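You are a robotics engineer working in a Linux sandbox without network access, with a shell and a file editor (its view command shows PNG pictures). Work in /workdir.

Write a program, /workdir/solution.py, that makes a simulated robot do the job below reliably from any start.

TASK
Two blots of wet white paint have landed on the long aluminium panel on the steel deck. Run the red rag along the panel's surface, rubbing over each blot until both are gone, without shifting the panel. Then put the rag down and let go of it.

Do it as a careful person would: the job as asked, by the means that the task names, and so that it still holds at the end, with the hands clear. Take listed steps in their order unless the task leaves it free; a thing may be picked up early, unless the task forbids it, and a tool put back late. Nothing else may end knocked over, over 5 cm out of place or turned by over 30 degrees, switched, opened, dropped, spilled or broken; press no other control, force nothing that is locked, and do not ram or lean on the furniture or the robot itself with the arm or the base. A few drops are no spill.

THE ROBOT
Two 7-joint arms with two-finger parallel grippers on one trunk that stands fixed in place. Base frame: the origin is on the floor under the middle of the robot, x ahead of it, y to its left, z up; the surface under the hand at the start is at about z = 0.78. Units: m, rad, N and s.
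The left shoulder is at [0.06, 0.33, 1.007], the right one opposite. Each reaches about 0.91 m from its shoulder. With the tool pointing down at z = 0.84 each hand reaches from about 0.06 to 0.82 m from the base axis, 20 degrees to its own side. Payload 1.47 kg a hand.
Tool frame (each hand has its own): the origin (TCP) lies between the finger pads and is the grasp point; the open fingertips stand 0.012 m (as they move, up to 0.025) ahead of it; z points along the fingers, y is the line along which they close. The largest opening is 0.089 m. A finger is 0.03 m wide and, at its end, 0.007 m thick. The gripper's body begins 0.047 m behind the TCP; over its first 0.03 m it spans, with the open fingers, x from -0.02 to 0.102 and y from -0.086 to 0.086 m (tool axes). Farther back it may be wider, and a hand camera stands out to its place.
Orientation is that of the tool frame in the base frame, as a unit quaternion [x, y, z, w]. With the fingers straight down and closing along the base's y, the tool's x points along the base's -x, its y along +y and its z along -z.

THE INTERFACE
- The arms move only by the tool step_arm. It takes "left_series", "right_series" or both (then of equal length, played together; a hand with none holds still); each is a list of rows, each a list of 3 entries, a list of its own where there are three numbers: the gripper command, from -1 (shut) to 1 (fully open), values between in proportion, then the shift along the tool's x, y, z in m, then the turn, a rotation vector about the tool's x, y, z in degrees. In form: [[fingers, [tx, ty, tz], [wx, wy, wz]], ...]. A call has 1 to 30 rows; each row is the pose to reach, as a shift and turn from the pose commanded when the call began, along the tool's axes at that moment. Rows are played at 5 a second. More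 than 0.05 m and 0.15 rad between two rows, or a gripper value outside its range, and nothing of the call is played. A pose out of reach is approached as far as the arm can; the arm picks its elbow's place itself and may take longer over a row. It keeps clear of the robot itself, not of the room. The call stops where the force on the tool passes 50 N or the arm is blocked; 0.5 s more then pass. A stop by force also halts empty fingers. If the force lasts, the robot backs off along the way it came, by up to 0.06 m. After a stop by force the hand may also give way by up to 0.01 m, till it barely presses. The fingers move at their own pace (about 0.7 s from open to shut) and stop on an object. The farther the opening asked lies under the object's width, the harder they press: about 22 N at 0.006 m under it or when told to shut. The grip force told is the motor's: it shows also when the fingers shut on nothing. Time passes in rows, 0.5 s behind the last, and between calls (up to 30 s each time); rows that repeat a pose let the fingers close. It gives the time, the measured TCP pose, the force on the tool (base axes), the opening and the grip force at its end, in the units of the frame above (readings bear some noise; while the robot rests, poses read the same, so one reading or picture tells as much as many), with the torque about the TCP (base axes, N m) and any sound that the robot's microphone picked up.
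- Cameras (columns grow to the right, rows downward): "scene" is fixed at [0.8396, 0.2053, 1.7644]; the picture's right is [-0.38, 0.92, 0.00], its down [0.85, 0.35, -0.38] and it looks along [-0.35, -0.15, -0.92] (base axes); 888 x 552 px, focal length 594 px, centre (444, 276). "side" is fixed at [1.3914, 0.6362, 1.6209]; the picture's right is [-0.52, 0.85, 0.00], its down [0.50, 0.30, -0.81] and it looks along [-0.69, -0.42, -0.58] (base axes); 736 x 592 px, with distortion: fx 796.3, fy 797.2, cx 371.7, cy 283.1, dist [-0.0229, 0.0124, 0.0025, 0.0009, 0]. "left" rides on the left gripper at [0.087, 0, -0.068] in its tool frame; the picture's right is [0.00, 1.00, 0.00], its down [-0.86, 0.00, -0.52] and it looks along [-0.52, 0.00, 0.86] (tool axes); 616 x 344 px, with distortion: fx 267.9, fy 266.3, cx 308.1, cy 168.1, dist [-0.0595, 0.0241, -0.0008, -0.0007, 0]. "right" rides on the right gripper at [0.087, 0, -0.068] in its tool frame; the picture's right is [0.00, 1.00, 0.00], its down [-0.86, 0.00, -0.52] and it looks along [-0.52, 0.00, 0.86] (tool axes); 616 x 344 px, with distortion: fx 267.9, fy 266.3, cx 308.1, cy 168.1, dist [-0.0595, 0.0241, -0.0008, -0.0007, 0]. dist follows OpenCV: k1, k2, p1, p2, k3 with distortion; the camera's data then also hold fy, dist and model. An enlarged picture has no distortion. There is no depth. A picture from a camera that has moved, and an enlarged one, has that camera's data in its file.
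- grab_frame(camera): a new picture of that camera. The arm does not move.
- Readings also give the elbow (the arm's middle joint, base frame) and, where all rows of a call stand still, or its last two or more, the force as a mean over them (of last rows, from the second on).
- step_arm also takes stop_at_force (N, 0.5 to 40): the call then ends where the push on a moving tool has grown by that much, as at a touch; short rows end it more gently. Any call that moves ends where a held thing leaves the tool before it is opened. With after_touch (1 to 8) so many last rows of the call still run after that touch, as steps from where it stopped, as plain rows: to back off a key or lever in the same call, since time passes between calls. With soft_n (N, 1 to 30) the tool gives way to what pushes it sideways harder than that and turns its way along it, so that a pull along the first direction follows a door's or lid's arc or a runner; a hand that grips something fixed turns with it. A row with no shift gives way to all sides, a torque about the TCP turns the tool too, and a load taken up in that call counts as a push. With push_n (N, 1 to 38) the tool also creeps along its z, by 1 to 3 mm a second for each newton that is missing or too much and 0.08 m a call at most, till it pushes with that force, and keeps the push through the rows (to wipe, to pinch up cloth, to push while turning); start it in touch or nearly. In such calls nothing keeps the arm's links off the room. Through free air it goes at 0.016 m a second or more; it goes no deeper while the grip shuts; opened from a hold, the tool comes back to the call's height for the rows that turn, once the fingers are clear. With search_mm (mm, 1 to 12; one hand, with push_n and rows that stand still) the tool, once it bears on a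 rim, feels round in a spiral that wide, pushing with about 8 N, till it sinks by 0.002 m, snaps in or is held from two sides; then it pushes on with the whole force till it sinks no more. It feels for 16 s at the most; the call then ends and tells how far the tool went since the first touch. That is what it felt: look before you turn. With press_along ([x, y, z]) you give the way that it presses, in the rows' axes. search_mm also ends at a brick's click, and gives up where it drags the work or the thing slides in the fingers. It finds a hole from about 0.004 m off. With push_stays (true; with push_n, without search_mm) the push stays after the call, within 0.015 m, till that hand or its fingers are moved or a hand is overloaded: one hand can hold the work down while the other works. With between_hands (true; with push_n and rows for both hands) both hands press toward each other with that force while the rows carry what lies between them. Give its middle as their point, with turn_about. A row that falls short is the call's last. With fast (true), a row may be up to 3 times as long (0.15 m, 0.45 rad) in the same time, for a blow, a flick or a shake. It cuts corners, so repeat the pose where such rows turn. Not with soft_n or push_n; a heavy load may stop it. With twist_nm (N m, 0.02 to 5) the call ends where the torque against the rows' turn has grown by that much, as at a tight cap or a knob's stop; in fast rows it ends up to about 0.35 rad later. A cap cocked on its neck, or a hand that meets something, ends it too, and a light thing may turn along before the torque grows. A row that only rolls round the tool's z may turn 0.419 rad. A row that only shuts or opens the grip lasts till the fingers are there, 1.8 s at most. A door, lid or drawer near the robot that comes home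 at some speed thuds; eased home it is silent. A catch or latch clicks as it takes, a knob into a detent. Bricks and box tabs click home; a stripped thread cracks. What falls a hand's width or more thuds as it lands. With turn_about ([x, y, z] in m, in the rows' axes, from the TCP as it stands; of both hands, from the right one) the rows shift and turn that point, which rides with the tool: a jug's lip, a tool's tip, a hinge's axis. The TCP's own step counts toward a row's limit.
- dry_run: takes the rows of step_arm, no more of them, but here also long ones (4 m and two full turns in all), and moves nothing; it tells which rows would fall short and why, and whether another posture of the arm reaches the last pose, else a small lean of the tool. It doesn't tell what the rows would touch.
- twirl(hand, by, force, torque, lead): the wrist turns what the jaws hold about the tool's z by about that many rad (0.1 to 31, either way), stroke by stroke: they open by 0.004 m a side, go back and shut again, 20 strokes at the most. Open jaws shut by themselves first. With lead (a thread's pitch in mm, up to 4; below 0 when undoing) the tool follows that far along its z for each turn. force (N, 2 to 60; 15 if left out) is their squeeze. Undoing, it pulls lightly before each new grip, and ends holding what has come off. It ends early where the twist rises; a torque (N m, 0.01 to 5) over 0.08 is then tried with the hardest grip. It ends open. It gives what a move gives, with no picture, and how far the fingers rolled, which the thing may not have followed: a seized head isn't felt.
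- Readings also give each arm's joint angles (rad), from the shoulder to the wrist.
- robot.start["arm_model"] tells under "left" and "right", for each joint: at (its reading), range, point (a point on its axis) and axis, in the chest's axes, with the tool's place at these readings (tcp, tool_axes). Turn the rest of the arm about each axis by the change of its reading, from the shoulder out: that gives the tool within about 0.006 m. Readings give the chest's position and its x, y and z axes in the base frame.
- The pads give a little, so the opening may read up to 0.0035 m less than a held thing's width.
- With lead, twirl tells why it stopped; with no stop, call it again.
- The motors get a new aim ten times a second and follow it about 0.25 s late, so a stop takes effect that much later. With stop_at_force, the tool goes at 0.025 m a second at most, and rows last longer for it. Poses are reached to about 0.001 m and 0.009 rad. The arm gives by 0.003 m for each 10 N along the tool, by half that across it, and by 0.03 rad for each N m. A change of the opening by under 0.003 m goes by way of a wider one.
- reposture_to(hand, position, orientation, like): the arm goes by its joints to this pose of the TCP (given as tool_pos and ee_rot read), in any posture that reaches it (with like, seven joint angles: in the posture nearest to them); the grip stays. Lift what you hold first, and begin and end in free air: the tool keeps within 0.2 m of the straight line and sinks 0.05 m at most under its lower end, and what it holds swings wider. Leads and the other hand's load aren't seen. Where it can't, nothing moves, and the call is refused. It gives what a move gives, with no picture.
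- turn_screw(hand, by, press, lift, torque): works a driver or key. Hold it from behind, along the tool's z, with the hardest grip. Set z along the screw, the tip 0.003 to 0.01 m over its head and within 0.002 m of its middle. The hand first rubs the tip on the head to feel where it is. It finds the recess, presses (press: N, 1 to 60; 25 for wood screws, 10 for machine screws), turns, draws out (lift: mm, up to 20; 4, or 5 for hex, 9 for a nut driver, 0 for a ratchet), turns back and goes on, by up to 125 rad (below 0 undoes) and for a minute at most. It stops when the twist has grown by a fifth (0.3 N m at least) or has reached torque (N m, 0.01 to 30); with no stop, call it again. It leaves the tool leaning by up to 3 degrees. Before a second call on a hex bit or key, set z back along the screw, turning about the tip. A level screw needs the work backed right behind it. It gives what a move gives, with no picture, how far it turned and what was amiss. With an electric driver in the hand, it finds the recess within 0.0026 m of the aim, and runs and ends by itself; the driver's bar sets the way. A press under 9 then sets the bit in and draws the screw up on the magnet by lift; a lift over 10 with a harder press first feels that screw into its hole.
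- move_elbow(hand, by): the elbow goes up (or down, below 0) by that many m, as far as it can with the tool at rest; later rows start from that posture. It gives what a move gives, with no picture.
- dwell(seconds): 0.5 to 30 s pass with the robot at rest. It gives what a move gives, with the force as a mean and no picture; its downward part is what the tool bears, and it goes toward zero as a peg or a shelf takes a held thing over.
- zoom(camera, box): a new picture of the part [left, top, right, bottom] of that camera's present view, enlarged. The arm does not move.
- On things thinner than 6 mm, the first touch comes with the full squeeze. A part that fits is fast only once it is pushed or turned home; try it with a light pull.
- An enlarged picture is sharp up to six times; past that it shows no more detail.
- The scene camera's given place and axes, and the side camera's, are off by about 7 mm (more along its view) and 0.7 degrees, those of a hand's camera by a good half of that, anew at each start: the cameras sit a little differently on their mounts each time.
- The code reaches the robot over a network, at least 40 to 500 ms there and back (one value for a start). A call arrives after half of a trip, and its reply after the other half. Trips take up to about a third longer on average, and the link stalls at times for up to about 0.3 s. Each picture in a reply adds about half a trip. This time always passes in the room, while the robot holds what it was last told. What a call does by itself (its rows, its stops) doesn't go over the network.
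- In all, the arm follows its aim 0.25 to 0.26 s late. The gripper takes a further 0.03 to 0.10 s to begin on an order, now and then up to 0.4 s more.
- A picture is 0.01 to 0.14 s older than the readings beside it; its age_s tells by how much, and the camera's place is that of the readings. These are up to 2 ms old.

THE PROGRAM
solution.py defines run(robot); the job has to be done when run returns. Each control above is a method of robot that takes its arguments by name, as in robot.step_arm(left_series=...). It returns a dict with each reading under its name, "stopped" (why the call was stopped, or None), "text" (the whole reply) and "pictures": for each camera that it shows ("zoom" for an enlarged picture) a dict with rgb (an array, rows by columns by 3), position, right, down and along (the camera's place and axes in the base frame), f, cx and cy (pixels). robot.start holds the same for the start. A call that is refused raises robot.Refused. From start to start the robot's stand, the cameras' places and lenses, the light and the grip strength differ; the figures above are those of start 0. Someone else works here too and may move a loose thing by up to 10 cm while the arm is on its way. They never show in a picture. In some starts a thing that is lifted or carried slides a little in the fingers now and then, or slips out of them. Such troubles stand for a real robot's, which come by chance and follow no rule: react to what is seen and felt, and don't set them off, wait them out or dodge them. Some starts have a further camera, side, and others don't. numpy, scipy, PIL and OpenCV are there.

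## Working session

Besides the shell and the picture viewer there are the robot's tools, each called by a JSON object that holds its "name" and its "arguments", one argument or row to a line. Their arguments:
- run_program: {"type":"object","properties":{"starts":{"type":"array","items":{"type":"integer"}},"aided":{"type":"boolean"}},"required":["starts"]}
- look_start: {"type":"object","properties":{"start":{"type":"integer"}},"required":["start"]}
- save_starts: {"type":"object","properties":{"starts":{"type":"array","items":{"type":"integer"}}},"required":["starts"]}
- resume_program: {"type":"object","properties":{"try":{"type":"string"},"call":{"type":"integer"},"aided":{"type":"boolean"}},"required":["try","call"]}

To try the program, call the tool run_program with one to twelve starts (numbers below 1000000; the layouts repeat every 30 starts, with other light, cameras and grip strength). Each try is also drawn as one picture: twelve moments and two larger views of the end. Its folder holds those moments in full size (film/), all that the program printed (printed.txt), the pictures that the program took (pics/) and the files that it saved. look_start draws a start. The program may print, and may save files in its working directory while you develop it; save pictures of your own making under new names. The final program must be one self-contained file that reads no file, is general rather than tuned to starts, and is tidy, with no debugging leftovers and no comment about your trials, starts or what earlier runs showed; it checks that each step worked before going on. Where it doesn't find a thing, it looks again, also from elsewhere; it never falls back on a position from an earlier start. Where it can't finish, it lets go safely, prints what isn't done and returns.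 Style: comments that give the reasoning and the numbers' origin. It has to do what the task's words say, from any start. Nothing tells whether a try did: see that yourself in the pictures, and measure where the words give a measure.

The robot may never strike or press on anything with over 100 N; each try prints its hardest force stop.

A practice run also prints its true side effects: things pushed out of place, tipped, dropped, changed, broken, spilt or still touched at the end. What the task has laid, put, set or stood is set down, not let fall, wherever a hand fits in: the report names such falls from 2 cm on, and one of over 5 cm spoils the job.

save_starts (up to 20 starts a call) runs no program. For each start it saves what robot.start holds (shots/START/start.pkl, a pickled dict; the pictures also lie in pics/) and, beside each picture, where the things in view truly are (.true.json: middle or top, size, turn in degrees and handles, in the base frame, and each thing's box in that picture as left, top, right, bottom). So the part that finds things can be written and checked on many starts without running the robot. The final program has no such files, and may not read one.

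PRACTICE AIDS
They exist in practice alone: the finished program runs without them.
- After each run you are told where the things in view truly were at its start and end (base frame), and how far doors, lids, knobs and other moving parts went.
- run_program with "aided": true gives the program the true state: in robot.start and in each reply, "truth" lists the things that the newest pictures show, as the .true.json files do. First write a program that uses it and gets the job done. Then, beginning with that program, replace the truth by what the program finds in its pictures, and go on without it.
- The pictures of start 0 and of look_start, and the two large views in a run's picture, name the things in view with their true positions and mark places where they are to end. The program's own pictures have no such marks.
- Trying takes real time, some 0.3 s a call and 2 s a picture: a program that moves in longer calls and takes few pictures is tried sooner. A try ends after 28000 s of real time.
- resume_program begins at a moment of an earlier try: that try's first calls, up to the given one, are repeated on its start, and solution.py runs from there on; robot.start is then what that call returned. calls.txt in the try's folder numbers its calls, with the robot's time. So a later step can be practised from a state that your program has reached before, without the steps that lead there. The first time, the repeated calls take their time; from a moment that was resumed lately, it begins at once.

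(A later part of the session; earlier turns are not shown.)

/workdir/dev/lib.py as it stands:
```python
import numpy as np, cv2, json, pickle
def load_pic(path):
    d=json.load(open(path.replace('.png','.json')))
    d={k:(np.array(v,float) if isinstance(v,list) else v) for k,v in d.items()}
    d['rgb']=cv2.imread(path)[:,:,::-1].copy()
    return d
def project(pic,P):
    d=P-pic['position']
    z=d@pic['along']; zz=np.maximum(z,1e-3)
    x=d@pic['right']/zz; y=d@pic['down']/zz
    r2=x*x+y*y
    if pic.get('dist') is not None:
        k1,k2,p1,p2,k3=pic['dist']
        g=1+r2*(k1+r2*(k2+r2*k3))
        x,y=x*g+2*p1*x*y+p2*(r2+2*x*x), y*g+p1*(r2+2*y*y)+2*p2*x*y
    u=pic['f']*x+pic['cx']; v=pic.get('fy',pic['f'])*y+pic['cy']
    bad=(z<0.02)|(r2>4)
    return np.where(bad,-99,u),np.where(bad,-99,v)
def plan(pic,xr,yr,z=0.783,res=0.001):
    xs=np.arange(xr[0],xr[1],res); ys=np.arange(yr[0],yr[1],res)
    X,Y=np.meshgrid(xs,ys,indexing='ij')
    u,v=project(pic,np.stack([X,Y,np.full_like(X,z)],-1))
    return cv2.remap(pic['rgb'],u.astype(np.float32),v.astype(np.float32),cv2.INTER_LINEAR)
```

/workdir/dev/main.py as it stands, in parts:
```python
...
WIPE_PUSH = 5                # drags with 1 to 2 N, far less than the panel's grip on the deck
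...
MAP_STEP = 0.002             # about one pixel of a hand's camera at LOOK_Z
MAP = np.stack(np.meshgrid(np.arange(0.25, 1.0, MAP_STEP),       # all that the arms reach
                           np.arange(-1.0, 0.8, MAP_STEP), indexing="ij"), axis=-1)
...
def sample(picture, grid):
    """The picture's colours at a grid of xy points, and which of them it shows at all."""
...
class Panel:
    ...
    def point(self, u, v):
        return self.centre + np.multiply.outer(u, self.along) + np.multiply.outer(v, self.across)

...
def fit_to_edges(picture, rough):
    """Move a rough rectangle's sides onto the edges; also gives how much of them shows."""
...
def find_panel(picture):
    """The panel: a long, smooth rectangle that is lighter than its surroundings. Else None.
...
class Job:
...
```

View /workdir/v.png

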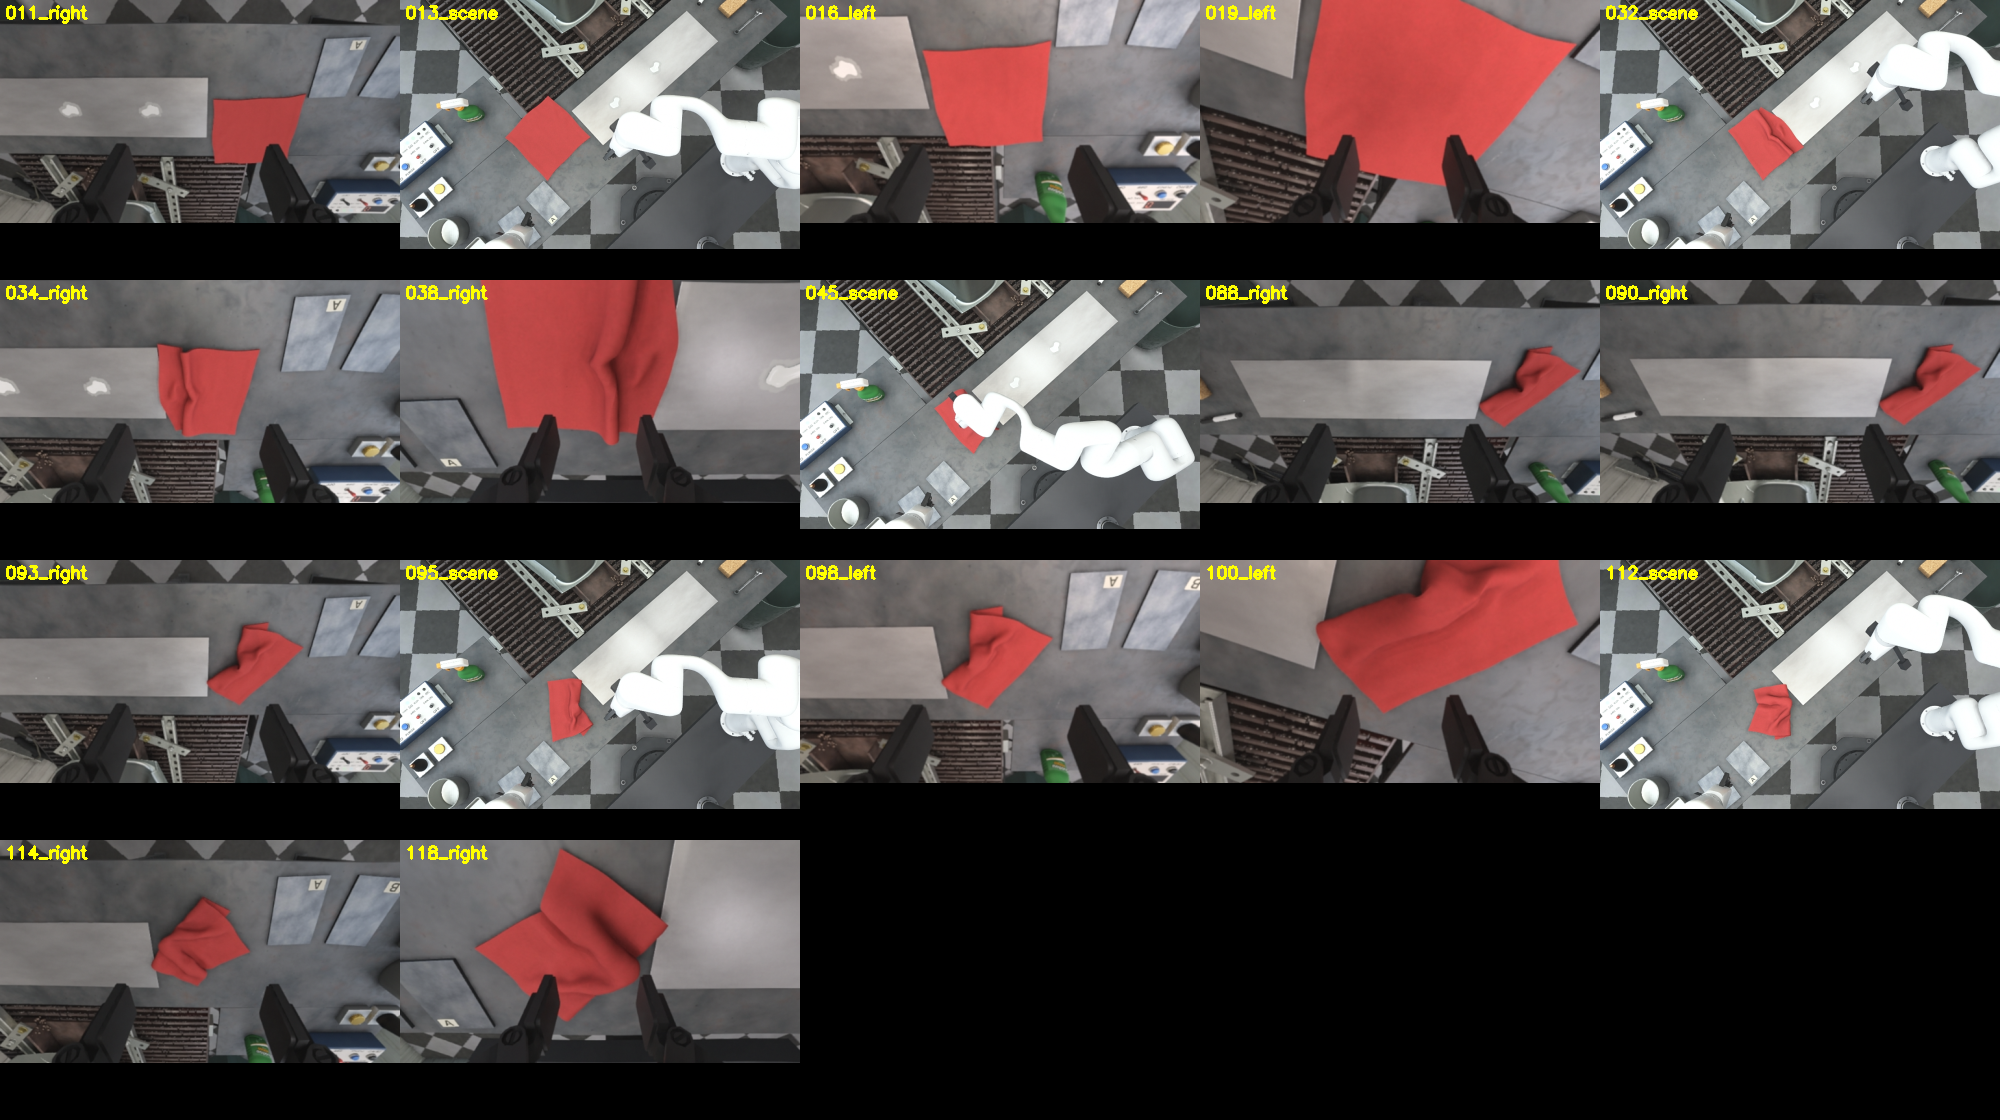

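```bash
cd /workdir && python3 - <<'E'
import pickle,numpy as np,json
for s in range(20):
    d=pickle.load(open(f'shots/{s}/start.pkl','rb'))
    T={t['name']:t for t in json.load(open(f'shots/{s}/pics/000_scene.true.json'))['things']}
    print(s,T['aluminium sheet']['centre'][:2],'R',d['right_tool_pos'],np.round(d['right_ee_rot'],2).tolist(),np.round(d['right_joint angles'],1).tolist(),d['right_elbow'][2],'L',d['left_tool_pos'],np.round(d['left_joint angles'],1).tolist(),d['left_elbow'][2],list(d['pictures']))
print([ (j['range']) for j in d['arm_model']['right']['joints']] if 'joints' in d['arm_model']['right'] else d['arm_model']['right'])
E
```

```text
0 [0.57, -0.25] R [0.4474, -0.119, 1.0346] [0.0, 1.0, 0.0, 0.0] [0.7, -0.1, -0.2, 2.0, -0.0, 1.3, -2.6] 1.3036 L [0.4337, 0.1616, 1.0564] [0.7, -0.2, -0.2, 2.0, -0.1, 1.3, -2.7] 1.3049 ['scene', 'right', 'left', 'side']
1 [0.57, -0.35] R [0.4506, -0.2596, 0.9791] [0.0, 1.0, 0.0, 0.0] [1.3, -0.5, -1.0, 2.2, -0.4, 1.2, -2.6] 1.2775 L [0.4522, 0.0984, 0.9675] [0.5, -0.0, 0.0, 2.1, 0.0, 1.1, -2.6] 1.3018 ['scene', 'right', 'left', 'side']
2 [0.57, -0.3] R [0.4064, -0.2215, 1.039] [0.0, 1.0, 0.0, 0.0] [1.4, -0.6, -0.8, 2.2, -0.4, 1.4, -2.4] 1.2631 L [0.4207, 0.1925, 1.0465] [0.7, -0.3, -0.3, 2.1, -0.1, 1.3, -2.7] 1.3018 ['scene', 'right', 'left', 'side']
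3 [0.62, -0.3] R [0.4579, -0.191, 0.9859] [0.0, 1.0, 0.0, 0.0] [1.7, -0.6, -1.2, 2.1, -0.6, 1.3, -2.4] 1.2621 L [0.4324, 0.1652, 1.0384] [0.7, -0.3, -0.2, 2.1, -0.1, 1.3, -2.7] 1.304 ['scene', 'right', 'left', 'side']
4 [0.57, -0.25] R [0.4363, -0.1548, 1.0501] [0.0, 1.0, 0.0, 0.0] [1.5, -0.4, -0.9, 2.0, -0.3, 1.4, -2.4] 1.2907 L [0.4211, 0.1922, 1.073] [1.1, -0.4, -0.6, 2.0, -0.2, 1.4, -2.6] 1.2941 ['scene', 'right', 'left', 'side']
5 [0.57, -0.35] R [0.4603, -0.2896, 0.9909] [0.0, 1.0, 0.0, 0.0] [1.3, -0.5, -1.0, 2.2, -0.5, 1.3, -2.7] 1.278 L [0.4325, 0.1642, 1.0401] [0.7, -0.2, -0.2, 2.1, -0.1, 1.3, -2.7] 1.3044 ['scene', 'right', 'left', 'side']
6 [0.57, -0.3] R [0.4226, -0.1884, 1.0152] [0.0, 1.0, 0.0, 0.0] [1.4, -0.5, -0.9, 2.2, -0.4, 1.3, -2.4] 1.2823 L [0.4387, 0.1478, 1.0589] [0.7, -0.2, -0.2, 2.0, -0.0, 1.4, -2.7] 1.3061 ['scene', 'right', 'left', 'side']
7 [0.62, -0.3] R [0.556, -0.1969, 0.9666] [0.0, 1.0, 0.0, 0.0] [-0.9, 0.7, 1.5, 1.8, -0.7, 1.4, -2.4] 1.2274 L [0.4793, 0.2354, 0.9653] [1.6, -0.5, -1.2, 2.2, -0.5, 1.2, -2.5] 1.2788 ['scene', 'right', 'left', 'side']
8 [0.57, -0.25] R [0.4271, -0.1784, 1.0652] [0.0, 1.0, 0.0, 0.0] [1.5, -0.5, -0.8, 2.0, -0.3, 1.4, -2.4] 1.2836 L [0.4249, 0.1836, 1.049] [0.7, -0.3, -0.3, 2.1, -0.1, 1.3, -2.7] 1.3042 ['scene', 'right', 'left', 'side']
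9 [0.57, -0.35] R [0.4051, -0.2764, 1.0514] [0.0, 1.0, 0.0, 0.0] [1.5, -0.9, -0.9, 2.2, -0.6, 1.6, -2.4] 1.2208 L [0.4353, 0.1567, 1.0089] [0.7, -0.2, -0.2, 2.1, -0.1, 1.2, -2.7] 1.303 ['scene', 'right', 'left', 'side']
10 [0.57, -0.3] R [0.5722, -0.2998, 1.0189] [0.0, 1.0, 0.0, 0.0] [2.0, -0.7, -1.5, 1.7, -0.7, 1.5, -2.6] 1.2287 L [0.4168, 0.2015, 1.0729] [1.1, -0.4, -0.6, 2.1, -0.2, 1.4, -2.6] 1.2901 ['scene', 'right', 'left', 'side']
11 [0.62, -0.3] R [0.4079, -0.2189, 1.0534] [0.0, 1.0, 0.0, 0.0] [1.4, -0.6, -0.8, 2.2, -0.4, 1.5, -2.4] 1.2675 L [0.4242, 0.1846, 1.0118] [0.7, -0.3, -0.3, 2.2, -0.1, 1.2, -2.7] 1.3022 ['scene', 'right', 'left', 'side']
12 [0.57, -0.25] R [0.4478, -0.1168, 1.0331] [0.0, 1.0, 0.0, 0.0] [0.6, -0.1, -0.1, 2.0, -0.0, 1.3, -2.6] 1.3042 L [0.4154, 0.204, 1.0461] [0.7, -0.4, -0.3, 2.2, -0.1, 1.3, -2.7] 1.3007 ['scene', 'right', 'left', 'side']
13 [0.57, -0.35] R [0.4122, -0.2103, 1.0679] [0.0, 1.0, 0.0, 0.0] [1.4, -0.6, -0.8, 2.1, -0.4, 1.5, -2.4] 1.2718 L [0.4446, 0.1281, 1.0251] [0.9, -0.2, -0.4, 2.0, -0.1, 1.3, -2.6] 1.3028 ['scene', 'right', 'left', 'side']
14 [0.57, -0.3] R [0.4738, -0.165, 0.963] [0.0, 1.0, 0.0, 0.0] [0.5, -0.1, -0.1, 2.1, -0.0, 1.1, -2.8] 1.3007 L [0.453, 0.2016, 0.9899] [1.4, -0.4, -1.0, 2.2, -0.3, 1.2, -2.5] 1.2895 ['scene', 'right', 'left', 'side']
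15 [0.62, -0.3] R [0.4094, -0.2159, 1.0262] [0.0, 1.0, 0.0, 0.0] [1.4, -0.6, -0.8, 2.2, -0.4, 1.4, -2.4] 1.2669 L [0.4637, 0.1737, 1.0646] [1.2, -0.2, -0.7, 1.9, -0.1, 1.4, -2.7] 1.3008 ['scene', 'right', 'left', 'side']
16 [0.57, -0.25] R [0.4462, -0.1228, 1.0442] [0.0, 1.0, 0.0, 0.0] [0.7, -0.1, -0.2, 2.0, -0.0, 1.3, -2.6] 1.3043 L [0.4286, 0.1746, 1.0] [1.4, -0.4, -0.8, 2.2, -0.3, 1.2, -2.5] 1.2897 ['scene', 'right', 'left', 'side']
17 [0.57, -0.35] R [0.5488, -0.3334, 0.9982] [0.0, 1.0, 0.0, 0.0] [1.8, -0.6, -1.5, 1.9, -0.6, 1.4, -2.7] 1.2543 L [0.4491, 0.1113, 0.9715] [0.5, -0.1, 0.0, 2.1, 0.0, 1.1, -2.6] 1.3037 ['scene', 'right', 'left', 'side']
18 [0.57, -0.3] R [0.4296, -0.1726, 1.0713] [0.0, 1.0, 0.0, 0.0] [1.5, -0.4, -0.9, 2.0, -0.3, 1.4, -2.4] 1.2874 L [0.4934, 0.204, 0.9881] [1.8, -0.5, -1.3, 2.0, -0.5, 1.3, -2.4] 1.2666 ['scene', 'right', 'left', 'side']
19 [0.62, -0.3] R [0.5281, -0.26, 0.9894] [0.0, 1.0, 0.0, 0.0] [-1.3, 0.4, 1.7, 2.0, -0.4, 1.2, -2.7] 1.2792 L [0.5174, 0.1731, 0.9721] [0.2, 0.0, 0.2, 2.0, -0.0, 1.1, -2.8] 1.2964 ['scene', 'right', 'left', 'side']
{'at': [-1.33378, 0.39724, 1.65614, 1.9614, -0.41975, 1.24337, -2.66913], 'range': [[-3.05433, 3.05433], [-2.02458, 2.05949], [-3.05433, 3.05433], [-0.05236, 3.15905], [-3.05433, 3.05433], [-1.65806, 3.10669], [-3.05433, 3.05433]], 'point': [[0.06, -0.33, 0.0], [0.06, -0.33, 0.0], [0.0866, -0.4402, 0.2702], [0.1365, -0.4239, 0.2719], [0.4601, -0.2944, 0.2292], [0.4601, -0.2944, 0.2292], [0.5279, -0.2599, 0.1322]], 'axis': [[0.0, 0.0, 1.0], [0.9721, 0.2347, 0.0], [0.0908, -0.3761, 0.9221], [-0.2985, 0.8731, 0.3855], [0.8439, 0.4301, -0.3206], [-0.4542, 0.8909, -0.0005], [0.0011, 0.0, -1.0]], 'slides': [False, False, False, False, False, False, False], 'tcp': [0.5281, -0.2599, -0.0176], 'tool_axes':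 [[-1.0, 0.001, -0.0011], [0.001, 1.0, 0.0], [0.0011, 0.0, -1.0]]}
```

```bash
cd /workdir && cat > dev/log.py <<'E'


# ---- development wrapper ----
class _Log:
    def __init__(s, robot):
        s._r = robot; s.start = robot.start; s.Refused = robot.Refused; s.n = 0
    def __getattr__(s, name):
        f = getattr(s._r, name)
        def call(**kw):
            r = f(**kw); s.n += 1
            if name == 'step_arm':
                h = 'left' if 'left_series' in kw else 'right'
                o = {k: v for k, v in kw.items() if 'series' not in k}
                print(f"#{s.n} t={r['time']} {h[0]} n={len(kw[h+'_series'])} {o} p={r[h+'_tool_pos']} Fz={r[h+'_force'][2]} w={r[h+'_width']} ff={r[h+'_finger_force']} ez={r[h+'_elbow'][2]:.2f} j3={r[h+'_joint angles'][2]:.1f} j7={r[h+'_joint angles'][6]:.1f} {str(r['stopped'] or '')[:18] if 'stop_at_force' in kw else r['stopped'] or ''} {[l for l in r['text'].split(chr(10)) if not l.startswith(('time','left_','right_','chest','left joints','right joints','stopped'))] or ''}")
            else:
                print(f"#{s.n} {name} {str(kw)[:70]}")
            return r
        return call
_run = run
def run(robot):
    _run(_Log(robot))
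    print("." * 1500)
E
cat > dev/faults.py <<'E'


# ---- development: injected faults ----
class _Faults:
    KEYS = {(0.4506, -0.2596): 'slip_carry', (0.556, -0.1969): 'slip_stroke', (0.4363, -0.1548): 'moved', (0.5722, -0.2998): 'blind'}
    def __init__(s, robot):
        s._r = robot; s.start = robot.start; s.Refused = robot.Refused
        p = robot.start['right_tool_pos'][:2]
        s.mode = next((v for k, v in s.KEYS.items() if np.allclose(k, p, atol=0.002)), None)
        s.pushes = 0; s.lefts = 0; s.done = False
        print('MODE', s.mode)
        if s.mode in ('blind', 'slip_carry'):
            s.start = dict(robot.start); s.start['pictures'] = {k: v for k, v in robot.start['pictures'].items() if k != 'side'}
        if s.mode == 'moved':
            orig = Job.beside_panel
            Job.beside_panel = lambda j, gap: orig(j, -0.06 if gap > 0.1 and not s.done and not setattr(s, 'done', True) else gap)
    def drop(s):
        print('INJECT slip'); s.done = True
        z = [0, 0, 0]
        return s._r.step_arm(right_series=[[0.0, z, z]] * 3 + [[0.0, [0, 0, -0.02], z], [0.0, [0, 0, -0.04], z], [0.0, [0, 0, -0.05], z]] + [[-1.0, [0, 0, -0.05], z]] * 4)
    def __getattr__(s, name):
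        f = getattr(s._r, name)
        def call(**kw):
            r = f(**kw)
            if name == 'step_arm' and kw.get('push_n') == WIPE_PUSH:
                s.pushes += 1
                if s.mode == 'slip_stroke' and s.pushes == 1: r = s.drop()
            elif name == 'step_arm' and s.mode == 'slip_carry' and not s.done and r['right_tool_pos'][1] < -0.51 and r['right_width'] < 0.02 and not any(k in kw for k in ('push_n', 'stop_at_force')):
                r = s.drop()
            if name == 'grab_frame':
                pic = r['pictures'][kw['camera']]
                if s.mode == 'blind' and kw['camera'] == 'scene':
                    pic['rgb'] = pic['rgb'] * 0
                if s.mode == 'moved' and kw['camera'] == 'left':
                    s.lefts += 1
                    if s.lefts == 1:
                        print('INJECT wrong place'); pic['position'] = np.array(pic['position']) + [-0.07, 0.0, 0]
            return r
        return call
def run(robot):
    _run(_Faults(_Log(robot)))
    print("." * 1500)
E
cat dev/main.py dev/log.py dev/faults.py > solution.py && python3 -c "import ast;ast.parse(open('solution.py').read())"
```

```text
(no output)
```

{"name": "run_program", "arguments": {
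  "starts": [1,7,4,10]
}}

```text
start 1: the program ran to its end; ended at 222 s after 91 calls; force stops 0; side effects: none; picture: runs/010_start1/film.png
truly, at the start (base frame, m): rag middle [0.652, 0.128, 0.783]; aluminium sheet middle [0.57, -0.35, 0.781], turned 0.0 degrees; steel test plate middle [0.45, 0.3, 0.783], turned -87.0 degrees; steel test plate middle [0.45, 0.445, 0.783], turned -94.0 degrees
truly, at the end (base frame, m): rag middle [0.567, 0.105, 0.788]; steel test plate middle [0.45, 0.445, 0.783], turned -94.0 degrees; steel test plate middle [0.45, 0.3, 0.783], turned -87.0 degrees; small offcut middle [0.451, 0.6, 0.787], turned -40.0 degrees; scrap tin middle [0.45, 0.62, 0.802], turned -88.0 degrees; small offcut middle [0.411, 0.641, 0.787], turned -90.0 degrees; small offcut middle [0.493, 0.639, 0.787], turned 10.0 degrees; quench pot middle [0.61, 0.63, 0.835], turned -90.0 degrees
truly, parts that move: degreaser spray bottle trigger turns from 0 (shut) to 20 (open) degrees: -0 at the start, -0 to -0 on the way, -0 at the end; near left strap turns from 0 (shut) to 50 (open) degrees: 0 at the start, 0 to 0 on the way, 0 at the end; near right strap turns from 0 (shut) to 50 (open) degrees: -0 at the start, -0 to -0 on the way, -0 at the end
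65, 0.1097, 0.8181] Fz=1.5 w=0.0084 ff=19.0 ez=1.14 j3=-0.6 j7=0.5 stopped in row 8 ( 
#80 t=205.7 r n=2 {} p=[0.5659, 0.1112, 0.8184] Fz=-0.4 w=0.0573 ff=0.2 ez=1.14 j3=-0.6 j7=0.5  
#81 t=207.7 r n=5 {} p=[0.5655, 0.1103, 0.9012] Fz=-0.1 w=0.0573 ff=0.0 ez=1.17 j3=-0.6 j7=0.5  
#82 t=213.0 r n=22 {} p=[0.4195, -0.2066, 1.092] Fz=-0.1 w=0.0886 ff=0.1 ez=1.29 j3=-0.6 j7=-2.2  
#83 t=214.6 r n=3 {} p=[0.4009, -0.2519, 1.1199] Fz=0.1 w=0.0886 ff=0.1 ez=1.28 j3=-0.6 j7=-2.6  
#84 grab_frame {'camera': 'right'}
#85 t=216.6 r n=1 {} p=[0.4026, -0.2493, 1.1207] Fz=0.0 w=0.0886 ff=0.1 ez=1.28 j3=-0.6 j7=-2.6  
#86 grab_frame {'camera': 'right'}
#87 zoom {'camera': 'right', 'box': [54, 117, 272, 216]}
#88 t=220.1 r n=6 {} p=[0.4015, -0.0365, 1.1174] Fz=0.4 w=0.0886 ff=0.2 ez=1.30 j3=-0.5 j7=-2.4  
#89 grab_frame {'camera': 'right'}
#90 zoom {'camera': 'right', 'box': [101, 118, 313, 218]}
#91 grab_frame {'camera': 'scene'}
Done: no paint is left to be seen, and the rag lies beside the panel.
.........................................................................................................................................................................................................................................................................................................................................................................................................................................................................................................................................................................................................................................................................................................................................................................................................................................................................................................................................................................................................................................................................................................................................................................................................................................................................................................................................................................................................................................................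...................................................................................................

start 7: the program ran to its end; ended at 295 s after 138 calls; force stops 0; side effects: none; picture: runs/010_start7/film.png
truly, at the start (base frame, m): rag middle [0.702, 0.178, 0.783]; steel test plate middle [0.5, 0.35, 0.783], turned -87.0 degrees; aluminium sheet middle [0.62, -0.3, 0.781], turned 0.0 degrees; steel test plate middle [0.5, 0.495, 0.783], turned -94.0 degrees; near left strap middle [0.927, -0.116, 0.805], turned to 0.0 degrees (shut 0.0, open 50.0); near left strap nut middle [0.942, -0.093, 0.812], turned -90.0 degrees
truly, at the end (base frame, m): rag middle [0.526, 0.155, 0.792]; steel test plate middle [0.5, 0.495, 0.783], turned -94.0 degrees; steel test plate middle [0.5, 0.35, 0.783], turned -87.0 degrees; small offcut middle [0.501, 0.65, 0.787], turned -40.0 degrees; scrap tin middle [0.5, 0.67, 0.802], turned -88.0 degrees; small offcut middle [0.461, 0.691, 0.787], turned -90.0 degrees; small offcut middle [0.543, 0.689, 0.787], turned 10.0 degrees
truly, parts that move: near left strap turns from 0 (shut) to 50 (open) degrees: 0 at the start, 0 to 0 on the way, 0 at the end; near right strap turns from 0 (shut) to 50 (open) degrees: -0 at the start, -0 to -0 on the way, -0 at the end
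t=279.3 r n=2 {} p=[0.5381, 0.163, 0.8182] Fz=-0.1 w=0.0573 ff=0.1 ez=1.13 j3=0.5 j7=1.0  
#127 t=281.0 r n=5 {} p=[0.5371, 0.1643, 0.8994] Fz=-0.5 w=0.0573 ff=0.0 ez=1.15 j3=0.5 j7=1.0  
#128 t=286.1 r n=22 {} p=[0.4613, -0.1544, 1.0943] Fz=0.0 w=0.0886 ff=0.0 ez=1.30 j3=0.7 j7=-2.5  
#129 t=287.4 r n=3 {} p=[0.4495, -0.194, 1.1208] Fz=-0.3 w=0.0886 ff=0.1 ez=1.30 j3=0.6 j7=-3.0  
#130 reposture_to {'hand': 'right', 'position': [0.4497966894330012, -0.1958128701817355
#131 grab_frame {'camera': 'right'}
#132 t=291.3 r n=1 {} p=[0.4503, -0.1947, 1.1207] Fz=0.2 w=0.0886 ff=0.0 ez=1.23 j3=2.1 j7=-2.2  
#133 grab_frame {'camera': 'right'}
#134 zoom {'camera': 'right', 'box': [53, 116, 271, 216]}
#135 t=293.8 r n=6 {} p=[0.4534, 0.0162, 1.1188] Fz=0.1 w=0.0886 ff=0.0 ez=1.25 j3=1.5 j7=-2.0  
#136 grab_frame {'camera': 'right'}
#137 zoom {'camera': 'right', 'box': [98, 116, 311, 216]}
#138 grab_frame {'camera': 'scene'}
Done: no paint is left to be seen, and the rag lies beside the panel.
.........................................................................................................................................................................................................................................................................................................................................................................................................................................................................................................................................................................................................................................................................................................................................................................................................................................................................................................................................................................................................................................................................................................................................................................................................................................................................................................................................................................................................................................................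...................................................................................................

start 4: the program ran to its end; ended at 199 s after 100 calls; force stops 0; side effects: none; picture: runs/010_start4/film.png
truly, at the start (base frame, m): rag middle [0.652, 0.228, 0.783]; aluminium sheet middle [0.57, -0.25, 0.781], turned 0.0 degrees; steel test plate middle [0.45, 0.4, 0.783], turned -87.0 degrees
truly, at the end (base frame, m): rag middle [0.584, 0.056, 0.792]; steel test plate middle [0.45, 0.4, 0.783], turned -87.0 degrees; steel test plate middle [0.45, 0.545, 0.783], turned -94.0 degrees; small offcut middle [0.451, 0.7, 0.787], turned -40.0 degrees; aluminium sheet middle [0.57, -0.25, 0.781], turned 0.0 degrees; scrap tin middle [0.45, 0.72, 0.802], turned -88.0 degrees
truly, parts that move: near left strap turns from 0 (shut) to 50 (open) degrees: 0 at the start, 0 to 0 on the way, 0 at the end; near right strap turns from 0 (shut) to 50 (open) degrees: -0 at the start, -0 to -0 on the way, -0 at the end
 Fz=0.3 w=0.0583 ff=0.0 ez=1.18 j3=-0.7 j7=0.3  
#88 t=186.3 r n=4 {} p=[0.5719, 0.0272, 0.8996] Fz=-0.3 w=0.0583 ff=0.1 ez=1.20 j3=-0.7 j7=0.3  
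#89 t=191.3 r n=22 {} p=[0.4258, -0.1313, 1.0921] Fz=0.1 w=0.0886 ff=0.1 ez=1.30 j3=-0.6 j7=-2.1  
#90 t=192.6 r n=3 {} p=[0.4053, -0.1509, 1.1208] Fz=-0.5 w=0.0886 ff=0.2 ez=1.30 j3=-0.6 j7=-2.5  
#91 grab_frame {'camera': 'right'}
#92 t=194.3 r n=3 {} p=[0.4051, -0.2522, 1.1201] Fz=-0.2 w=0.0886 ff=0.0 ez=1.28 j3=-0.7 j7=-2.6  
#93 grab_frame {'camera': 'right'}
#94 t=195.7 r n=2 {} p=[0.4062, -0.1963, 1.1211] Fz=0.8 w=0.0886 ff=0.1 ez=1.29 j3=-0.6 j7=-2.5  
#95 grab_frame {'camera': 'right'}
#96 zoom {'camera': 'right', 'box': [76, 117, 271, 218]}
#97 t=198.6 r n=5 {} p=[0.407, -0.0214, 1.1196] Fz=1.0 w=0.0886 ff=0.1 ez=1.30 j3=-0.5 j7=-2.4  
#98 grab_frame {'camera': 'right'}
#99 zoom {'camera': 'right', 'box': [120, 115, 310, 216]}
#100 grab_frame {'camera': 'scene'}
Done: no paint is left to be seen, and the rag lies beside the panel.
............................................................................................................................................................................................................................................................................................................................................................................................................................................................................................................................................................................................................................................................................................................................................................................................................................................................................................................................................................................................................................................................................................................................................................................................................................................................................................................................................................................................................................................................................................................................................................

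start 10: the program ran to its end; ended at 344 s after 188 calls; force stops 0; side effects: none; picture: runs/010_start10/film.png
truly, at the start (base frame, m): rag middle [0.652, 0.178, 0.783]; aluminium sheet middle [0.57, -0.3, 0.781], turned 0.0 degrees; steel test plate middle [0.45, 0.35, 0.783], turned -87.0 degrees; steel test plate middle [0.45, 0.495, 0.783], turned -94.0 degrees; near left strap middle [0.877, -0.116, 0.805], turned to 0.0 degrees (shut 0.0, open 50.0); near right strap middle [0.888, -0.479, 0.805], turned to -0.0 degrees (shut 0.0, open 50.0); near left strap nut middle [0.892, -0.093, 0.812], turned -90.0 degrees
truly, at the end (base frame, m): rag middle [0.553, 0.154, 0.794]; steel test plate middle [0.45, 0.495, 0.783], turned -94.0 degrees; steel test plate middle [0.45, 0.35, 0.783], turned -87.0 degrees; aluminium sheet middle [0.57, -0.3, 0.781], turned 0.0 degrees; small offcut middle [0.451, 0.65, 0.787], turned -40.0 degrees; scrap tin middle [0.45, 0.67, 0.802], turned -88.0 degrees; small offcut middle [0.41, 0.691, 0.787], turned -90.0 degrees; small offcut middle [0.493, 0.689, 0.787], turned 10.0 degrees; quench pot middle [0.61, 0.68, 0.835], turned -90.0 degrees
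truly, parts that move: near left strap turns from 0 (shut) to 50 (open) degrees: 0 at the start, 0 to 0 on the way, 0 at the end; near right strap turns from 0 (shut) to 50 (open) degrees: -0 at the start, -0 to -0 on the way, -0 at the end; degreaser spray bottle trigger turns from 0 (shut) to 20 (open) degrees: -0 at the start, -0 to -0 on the way, -0 at the end
0576 ff=0.1 ez=1.10 j3=-0.9 j7=0.5  
#176 t=330.3 r n=5 {} p=[0.5354, 0.1686, 0.8989] Fz=-0.2 w=0.0576 ff=0.0 ez=1.13 j3=-0.9 j7=0.5  
#177 t=335.3 r n=22 {} p=[0.4229, -0.1557, 1.0958] Fz=-0.5 w=0.0888 ff=0.0 ez=1.28 j3=-0.9 j7=-2.0  
#178 t=336.4 r n=3 {} p=[0.4063, -0.2015, 1.1192] Fz=-0.2 w=0.0888 ff=0.1 ez=1.26 j3=-0.8 j7=-2.3  
#179 grab_frame {'camera': 'right'}
#180 t=337.5 r n=1 {} p=[0.4071, -0.2028, 1.1201] Fz=-0.1 w=0.0888 ff=0.1 ez=1.26 j3=-0.8 j7=-2.3  
#181 grab_frame {'camera': 'right'}
#182 zoom {'camera': 'right', 'box': [49, 116, 273, 218]}
#183 t=340.4 r n=6 {} p=[0.406, 0.0183, 1.1181] Fz=0.5 w=0.0888 ff=0.0 ez=1.29 j3=-1.2 j7=-2.5  
#184 grab_frame {'camera': 'right'}
#185 zoom {'camera': 'right', 'box': [97, 117, 314, 219]}
#186 grab_frame {'camera': 'scene'}
#187 t=343.6 r n=7 {} p=[0.4194, -0.2474, 1.1172] Fz=-0.1 w=0.0888 ff=0.1 ez=1.25 j3=-0.9 j7=-2.4  
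#188 grab_frame {'camera': 'right'}
Done: no paint is left to be seen, and the rag lies beside the panel.
............................................................................................................................................................................................................................................................................................................................................................................................................................................................................................................................................................................................................................................................................................................................................................................................................................................................................................................................................................................................................................................................................................................................................................................................................................................................................................................................................................................................................................................................................................................................................................
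```

```bash
cd /workdir; python3 dev/judge.py runs/010*; cp v.png v2.png; cat > dev/t4.py <<'E'
import sys,glob
sys.path.insert(0,'dev')
from main import *
from lib import load_pic
ims=[]
for f in sys.argv[1:]:
    pic=load_pic(f)
    rgb,seen=sample(pic,MAP)
    im=(rgb*seen[...,None]).astype(np.uint8)[:,:,::-1].copy()
    P=find_panel(pic)
    if P is not None:
        pts=P.point(np.array([-1,1,1,-1])*P.length/2,np.array([-1,-1,1,1])*P.width/2)
        px=((pts-MAP[0,0])/MAP_STEP)[:,::-1].astype(np.int32)
        cv2.polylines(im,[px],True,(0,255,0),1)
        print(f,np.round(P.centre,3),round(P.length,3),round(P.width,3),P.whole,np.round(fit_to_edges(pic,P)[1],2))
    else: print(f,None)
    im=im[:300,100:800]
    cv2.putText(im,f[5:],(5,18),0,0.6,(0,255,255),2)
    ims.append(im)
if len(ims)%2: ims.append(ims[0]*0)
cv2.imwrite('v.png',np.vstack([np.hstack(ims[i:i+2]) for i in range(0,len(ims),2)]))
E
python3 dev/t4.py $(ls runs/010_start4/pics/*right.png | tail -4); grep -n -A8 INJECT runs/010_start*/printed.txt | cut -c1-170
```

```text
010_start1 | edges moved: left +0.00mm(n=55), right +0.00mm(n=55), far +0.00mm(n=216), near +0.00mm(n=76) | zooms 4 | ............................................................
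010_start10 | edges moved: left +0.00mm(n=54), right hidden, far +0.00mm(n=156), near +0.00mm(n=182) | zooms 10 | ............................................................
010_start4 | edges moved: left hidden, right +0.00mm(n=54), far +0.00mm(n=174), near +0.00mm(n=202) | zooms 4 | ............................................................
010_start7 | edges moved: left +0.00mm(n=54), right +0.00mm(n=54), far +0.00mm(n=215), near +0.00mm(n=164) | zooms 6 | ............................................................
runs/010_start4/pics/113_right.png [ 0.57  -0.297] 0.59 0.192 False [0. 1. 1. 1.]
runs/010_start4/pics/115_right.png [ 0.57  -0.297] 0.584 0.193 True [0.36 1.   1.   1.  ]
runs/010_start4/pics/117_right.png [ 0.57  -0.291] 0.593 0.193 False [0.   1.   0.99 0.99]
runs/010_start4/pics/120_right.png [ 0.569 -0.296] 0.588 0.192 False [0.   0.25 1.   0.87]
runs/010_start1/printed.txt:48:INJECT slip
runs/010_start1/printed.txt-49-#47 t=114.2 r n=10 {} p=[0.5775, -0.5239, 0.8924] Fz=-0.1 w=0.0 ff=20.1 ez=1.22 j3=-1.2 j7=-0.8  
runs/010_start1/printed.txt-50-#48 t=115.5 r n=2 {} p=[0.5779, -0.5238, 0.894] Fz=-1.1 w=0.0582 ff=0.0 ez=1.22 j3=-1.2 j7=-0.8  
runs/010_start1/printed.txt-51-#49 t=116.8 r n=1 {} p=[0.5789, -0.5242, 0.8995] Fz=0.1 w=0.0582 ff=0.1 ez=1.22 j3=-1.2 j7=-0.8  
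runs/010_start1/printed.txt-52-#50 grab_frame {'camera': 'scene'}
runs/010_start1/printed.txt-53-#51 t=122.4 r n=20 {} p=[0.4803, -0.4914, 1.0597] Fz=0.6 w=0.0889 ff=0.0 ez=1.30 j3=-1.1 j7=-2.7  
runs/010_start1/printed.txt-54-#52 grab_frame {'camera': 'right'}
runs/010_start1/printed.txt-55-#53 t=128.2 r n=20 {} p=[0.592, -0.4799, 0.8993] Fz=0.0 w=0.0579 ff=0.0 ez=1.22 j3=-1.2 j7=-0.7  
runs/010_start1/printed.txt-56-#54 grab_frame {'camera': 'right'}
--
runs/010_start4/printed.txt:16:INJECT wrong place
runs/010_start4/printed.txt-17-#15 t=14.8 l n=5 {} p=[0.562, 0.2002, 0.9032] Fz=0.5 w=0.0581 ff=0.1 ez=1.27 j3=-0.9 j7=-2.7  
runs/010_start4/printed.txt-18-#16 grab_frame {'camera': 'left'}
runs/010_start4/printed.txt-19-#17 t=17.5 l n=9 {} p=[0.4004, 0.4325, 1.117] Fz=0.7 w=0.0889 ff=0.1 ez=1.26 j3=-0.8 j7=-2.5  
runs/010_start4/printed.txt-20-#18 grab_frame {'camera': 'scene'}
runs/010_start4/printed.txt-21-#19 t=19.9 l n=7 {} p=[0.531, 0.2199, 1.0615] Fz=0.2 w=0.0889 ff=0.0 ez=1.30 j3=-1.1 j7=-2.9  
runs/010_start4/printed.txt-22-#20 grab_frame {'camera': 'left'}
runs/010_start4/printed.txt-23-#21 t=21.8 l n=5 {} p=[0.6252, 0.2026, 0.8966] Fz=0.3 w=0.058 ff=0.1 ez=1.23 j3=-0.9 j7=-2.9  
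runs/010_start4/printed.txt-24-#22 grab_frame {'camera': 'left'}
--
runs/010_start7/printed.txt:41:INJECT slip
runs/010_start7/printed.txt-42-#40 t=76.6 r n=10 {} p=[0.6135, -0.1285, 0.8644] Fz=0.0 w=0.0 ff=21.7 ez=1.23 j3=0.4 j7=0.5  
runs/010_start7/printed.txt-43-#41 t=77.7 r n=2 {} p=[0.6134, -0.1287, 0.8656] Fz=0.1 w=0.0578 ff=0.0 ez=1.23 j3=0.4 j7=0.5  
runs/010_start7/printed.txt-44-#42 t=78.8 r n=2 {} p=[0.6135, -0.1286, 0.8996] Fz=0.3 w=0.0578 ff=0.0 ez=1.24 j3=0.4 j7=0.5  
runs/010_start7/printed.txt-45-#43 grab_frame {'camera': 'scene'}
runs/010_start7/printed.txt-46-#44 t=84.2 r n=22 {} p=[0.5245, -0.095, 1.04] Fz=-0.7 w=0.0886 ff=0.0 ez=1.28 j3=1.0 j7=-2.2  
runs/010_start7/printed.txt-47-#45 t=85.5 r n=3 {} p=[0.5124, -0.0907, 1.0606] Fz=-0.2 w=0.0886 ff=0.0 ez=1.29 j3=1.0 j7=-2.5  
runs/010_start7/printed.txt-48-#46 grab_frame {'camera': 'right'}
runs/010_start7/printed.txt-49-#47 t=91.0 r n=22 {} p=[0.6103, -0.0764, 0.9202] Fz=0.3 w=0.0578 ff=0.0 ez=1.23 j3=0.5 j7=0.2  
```

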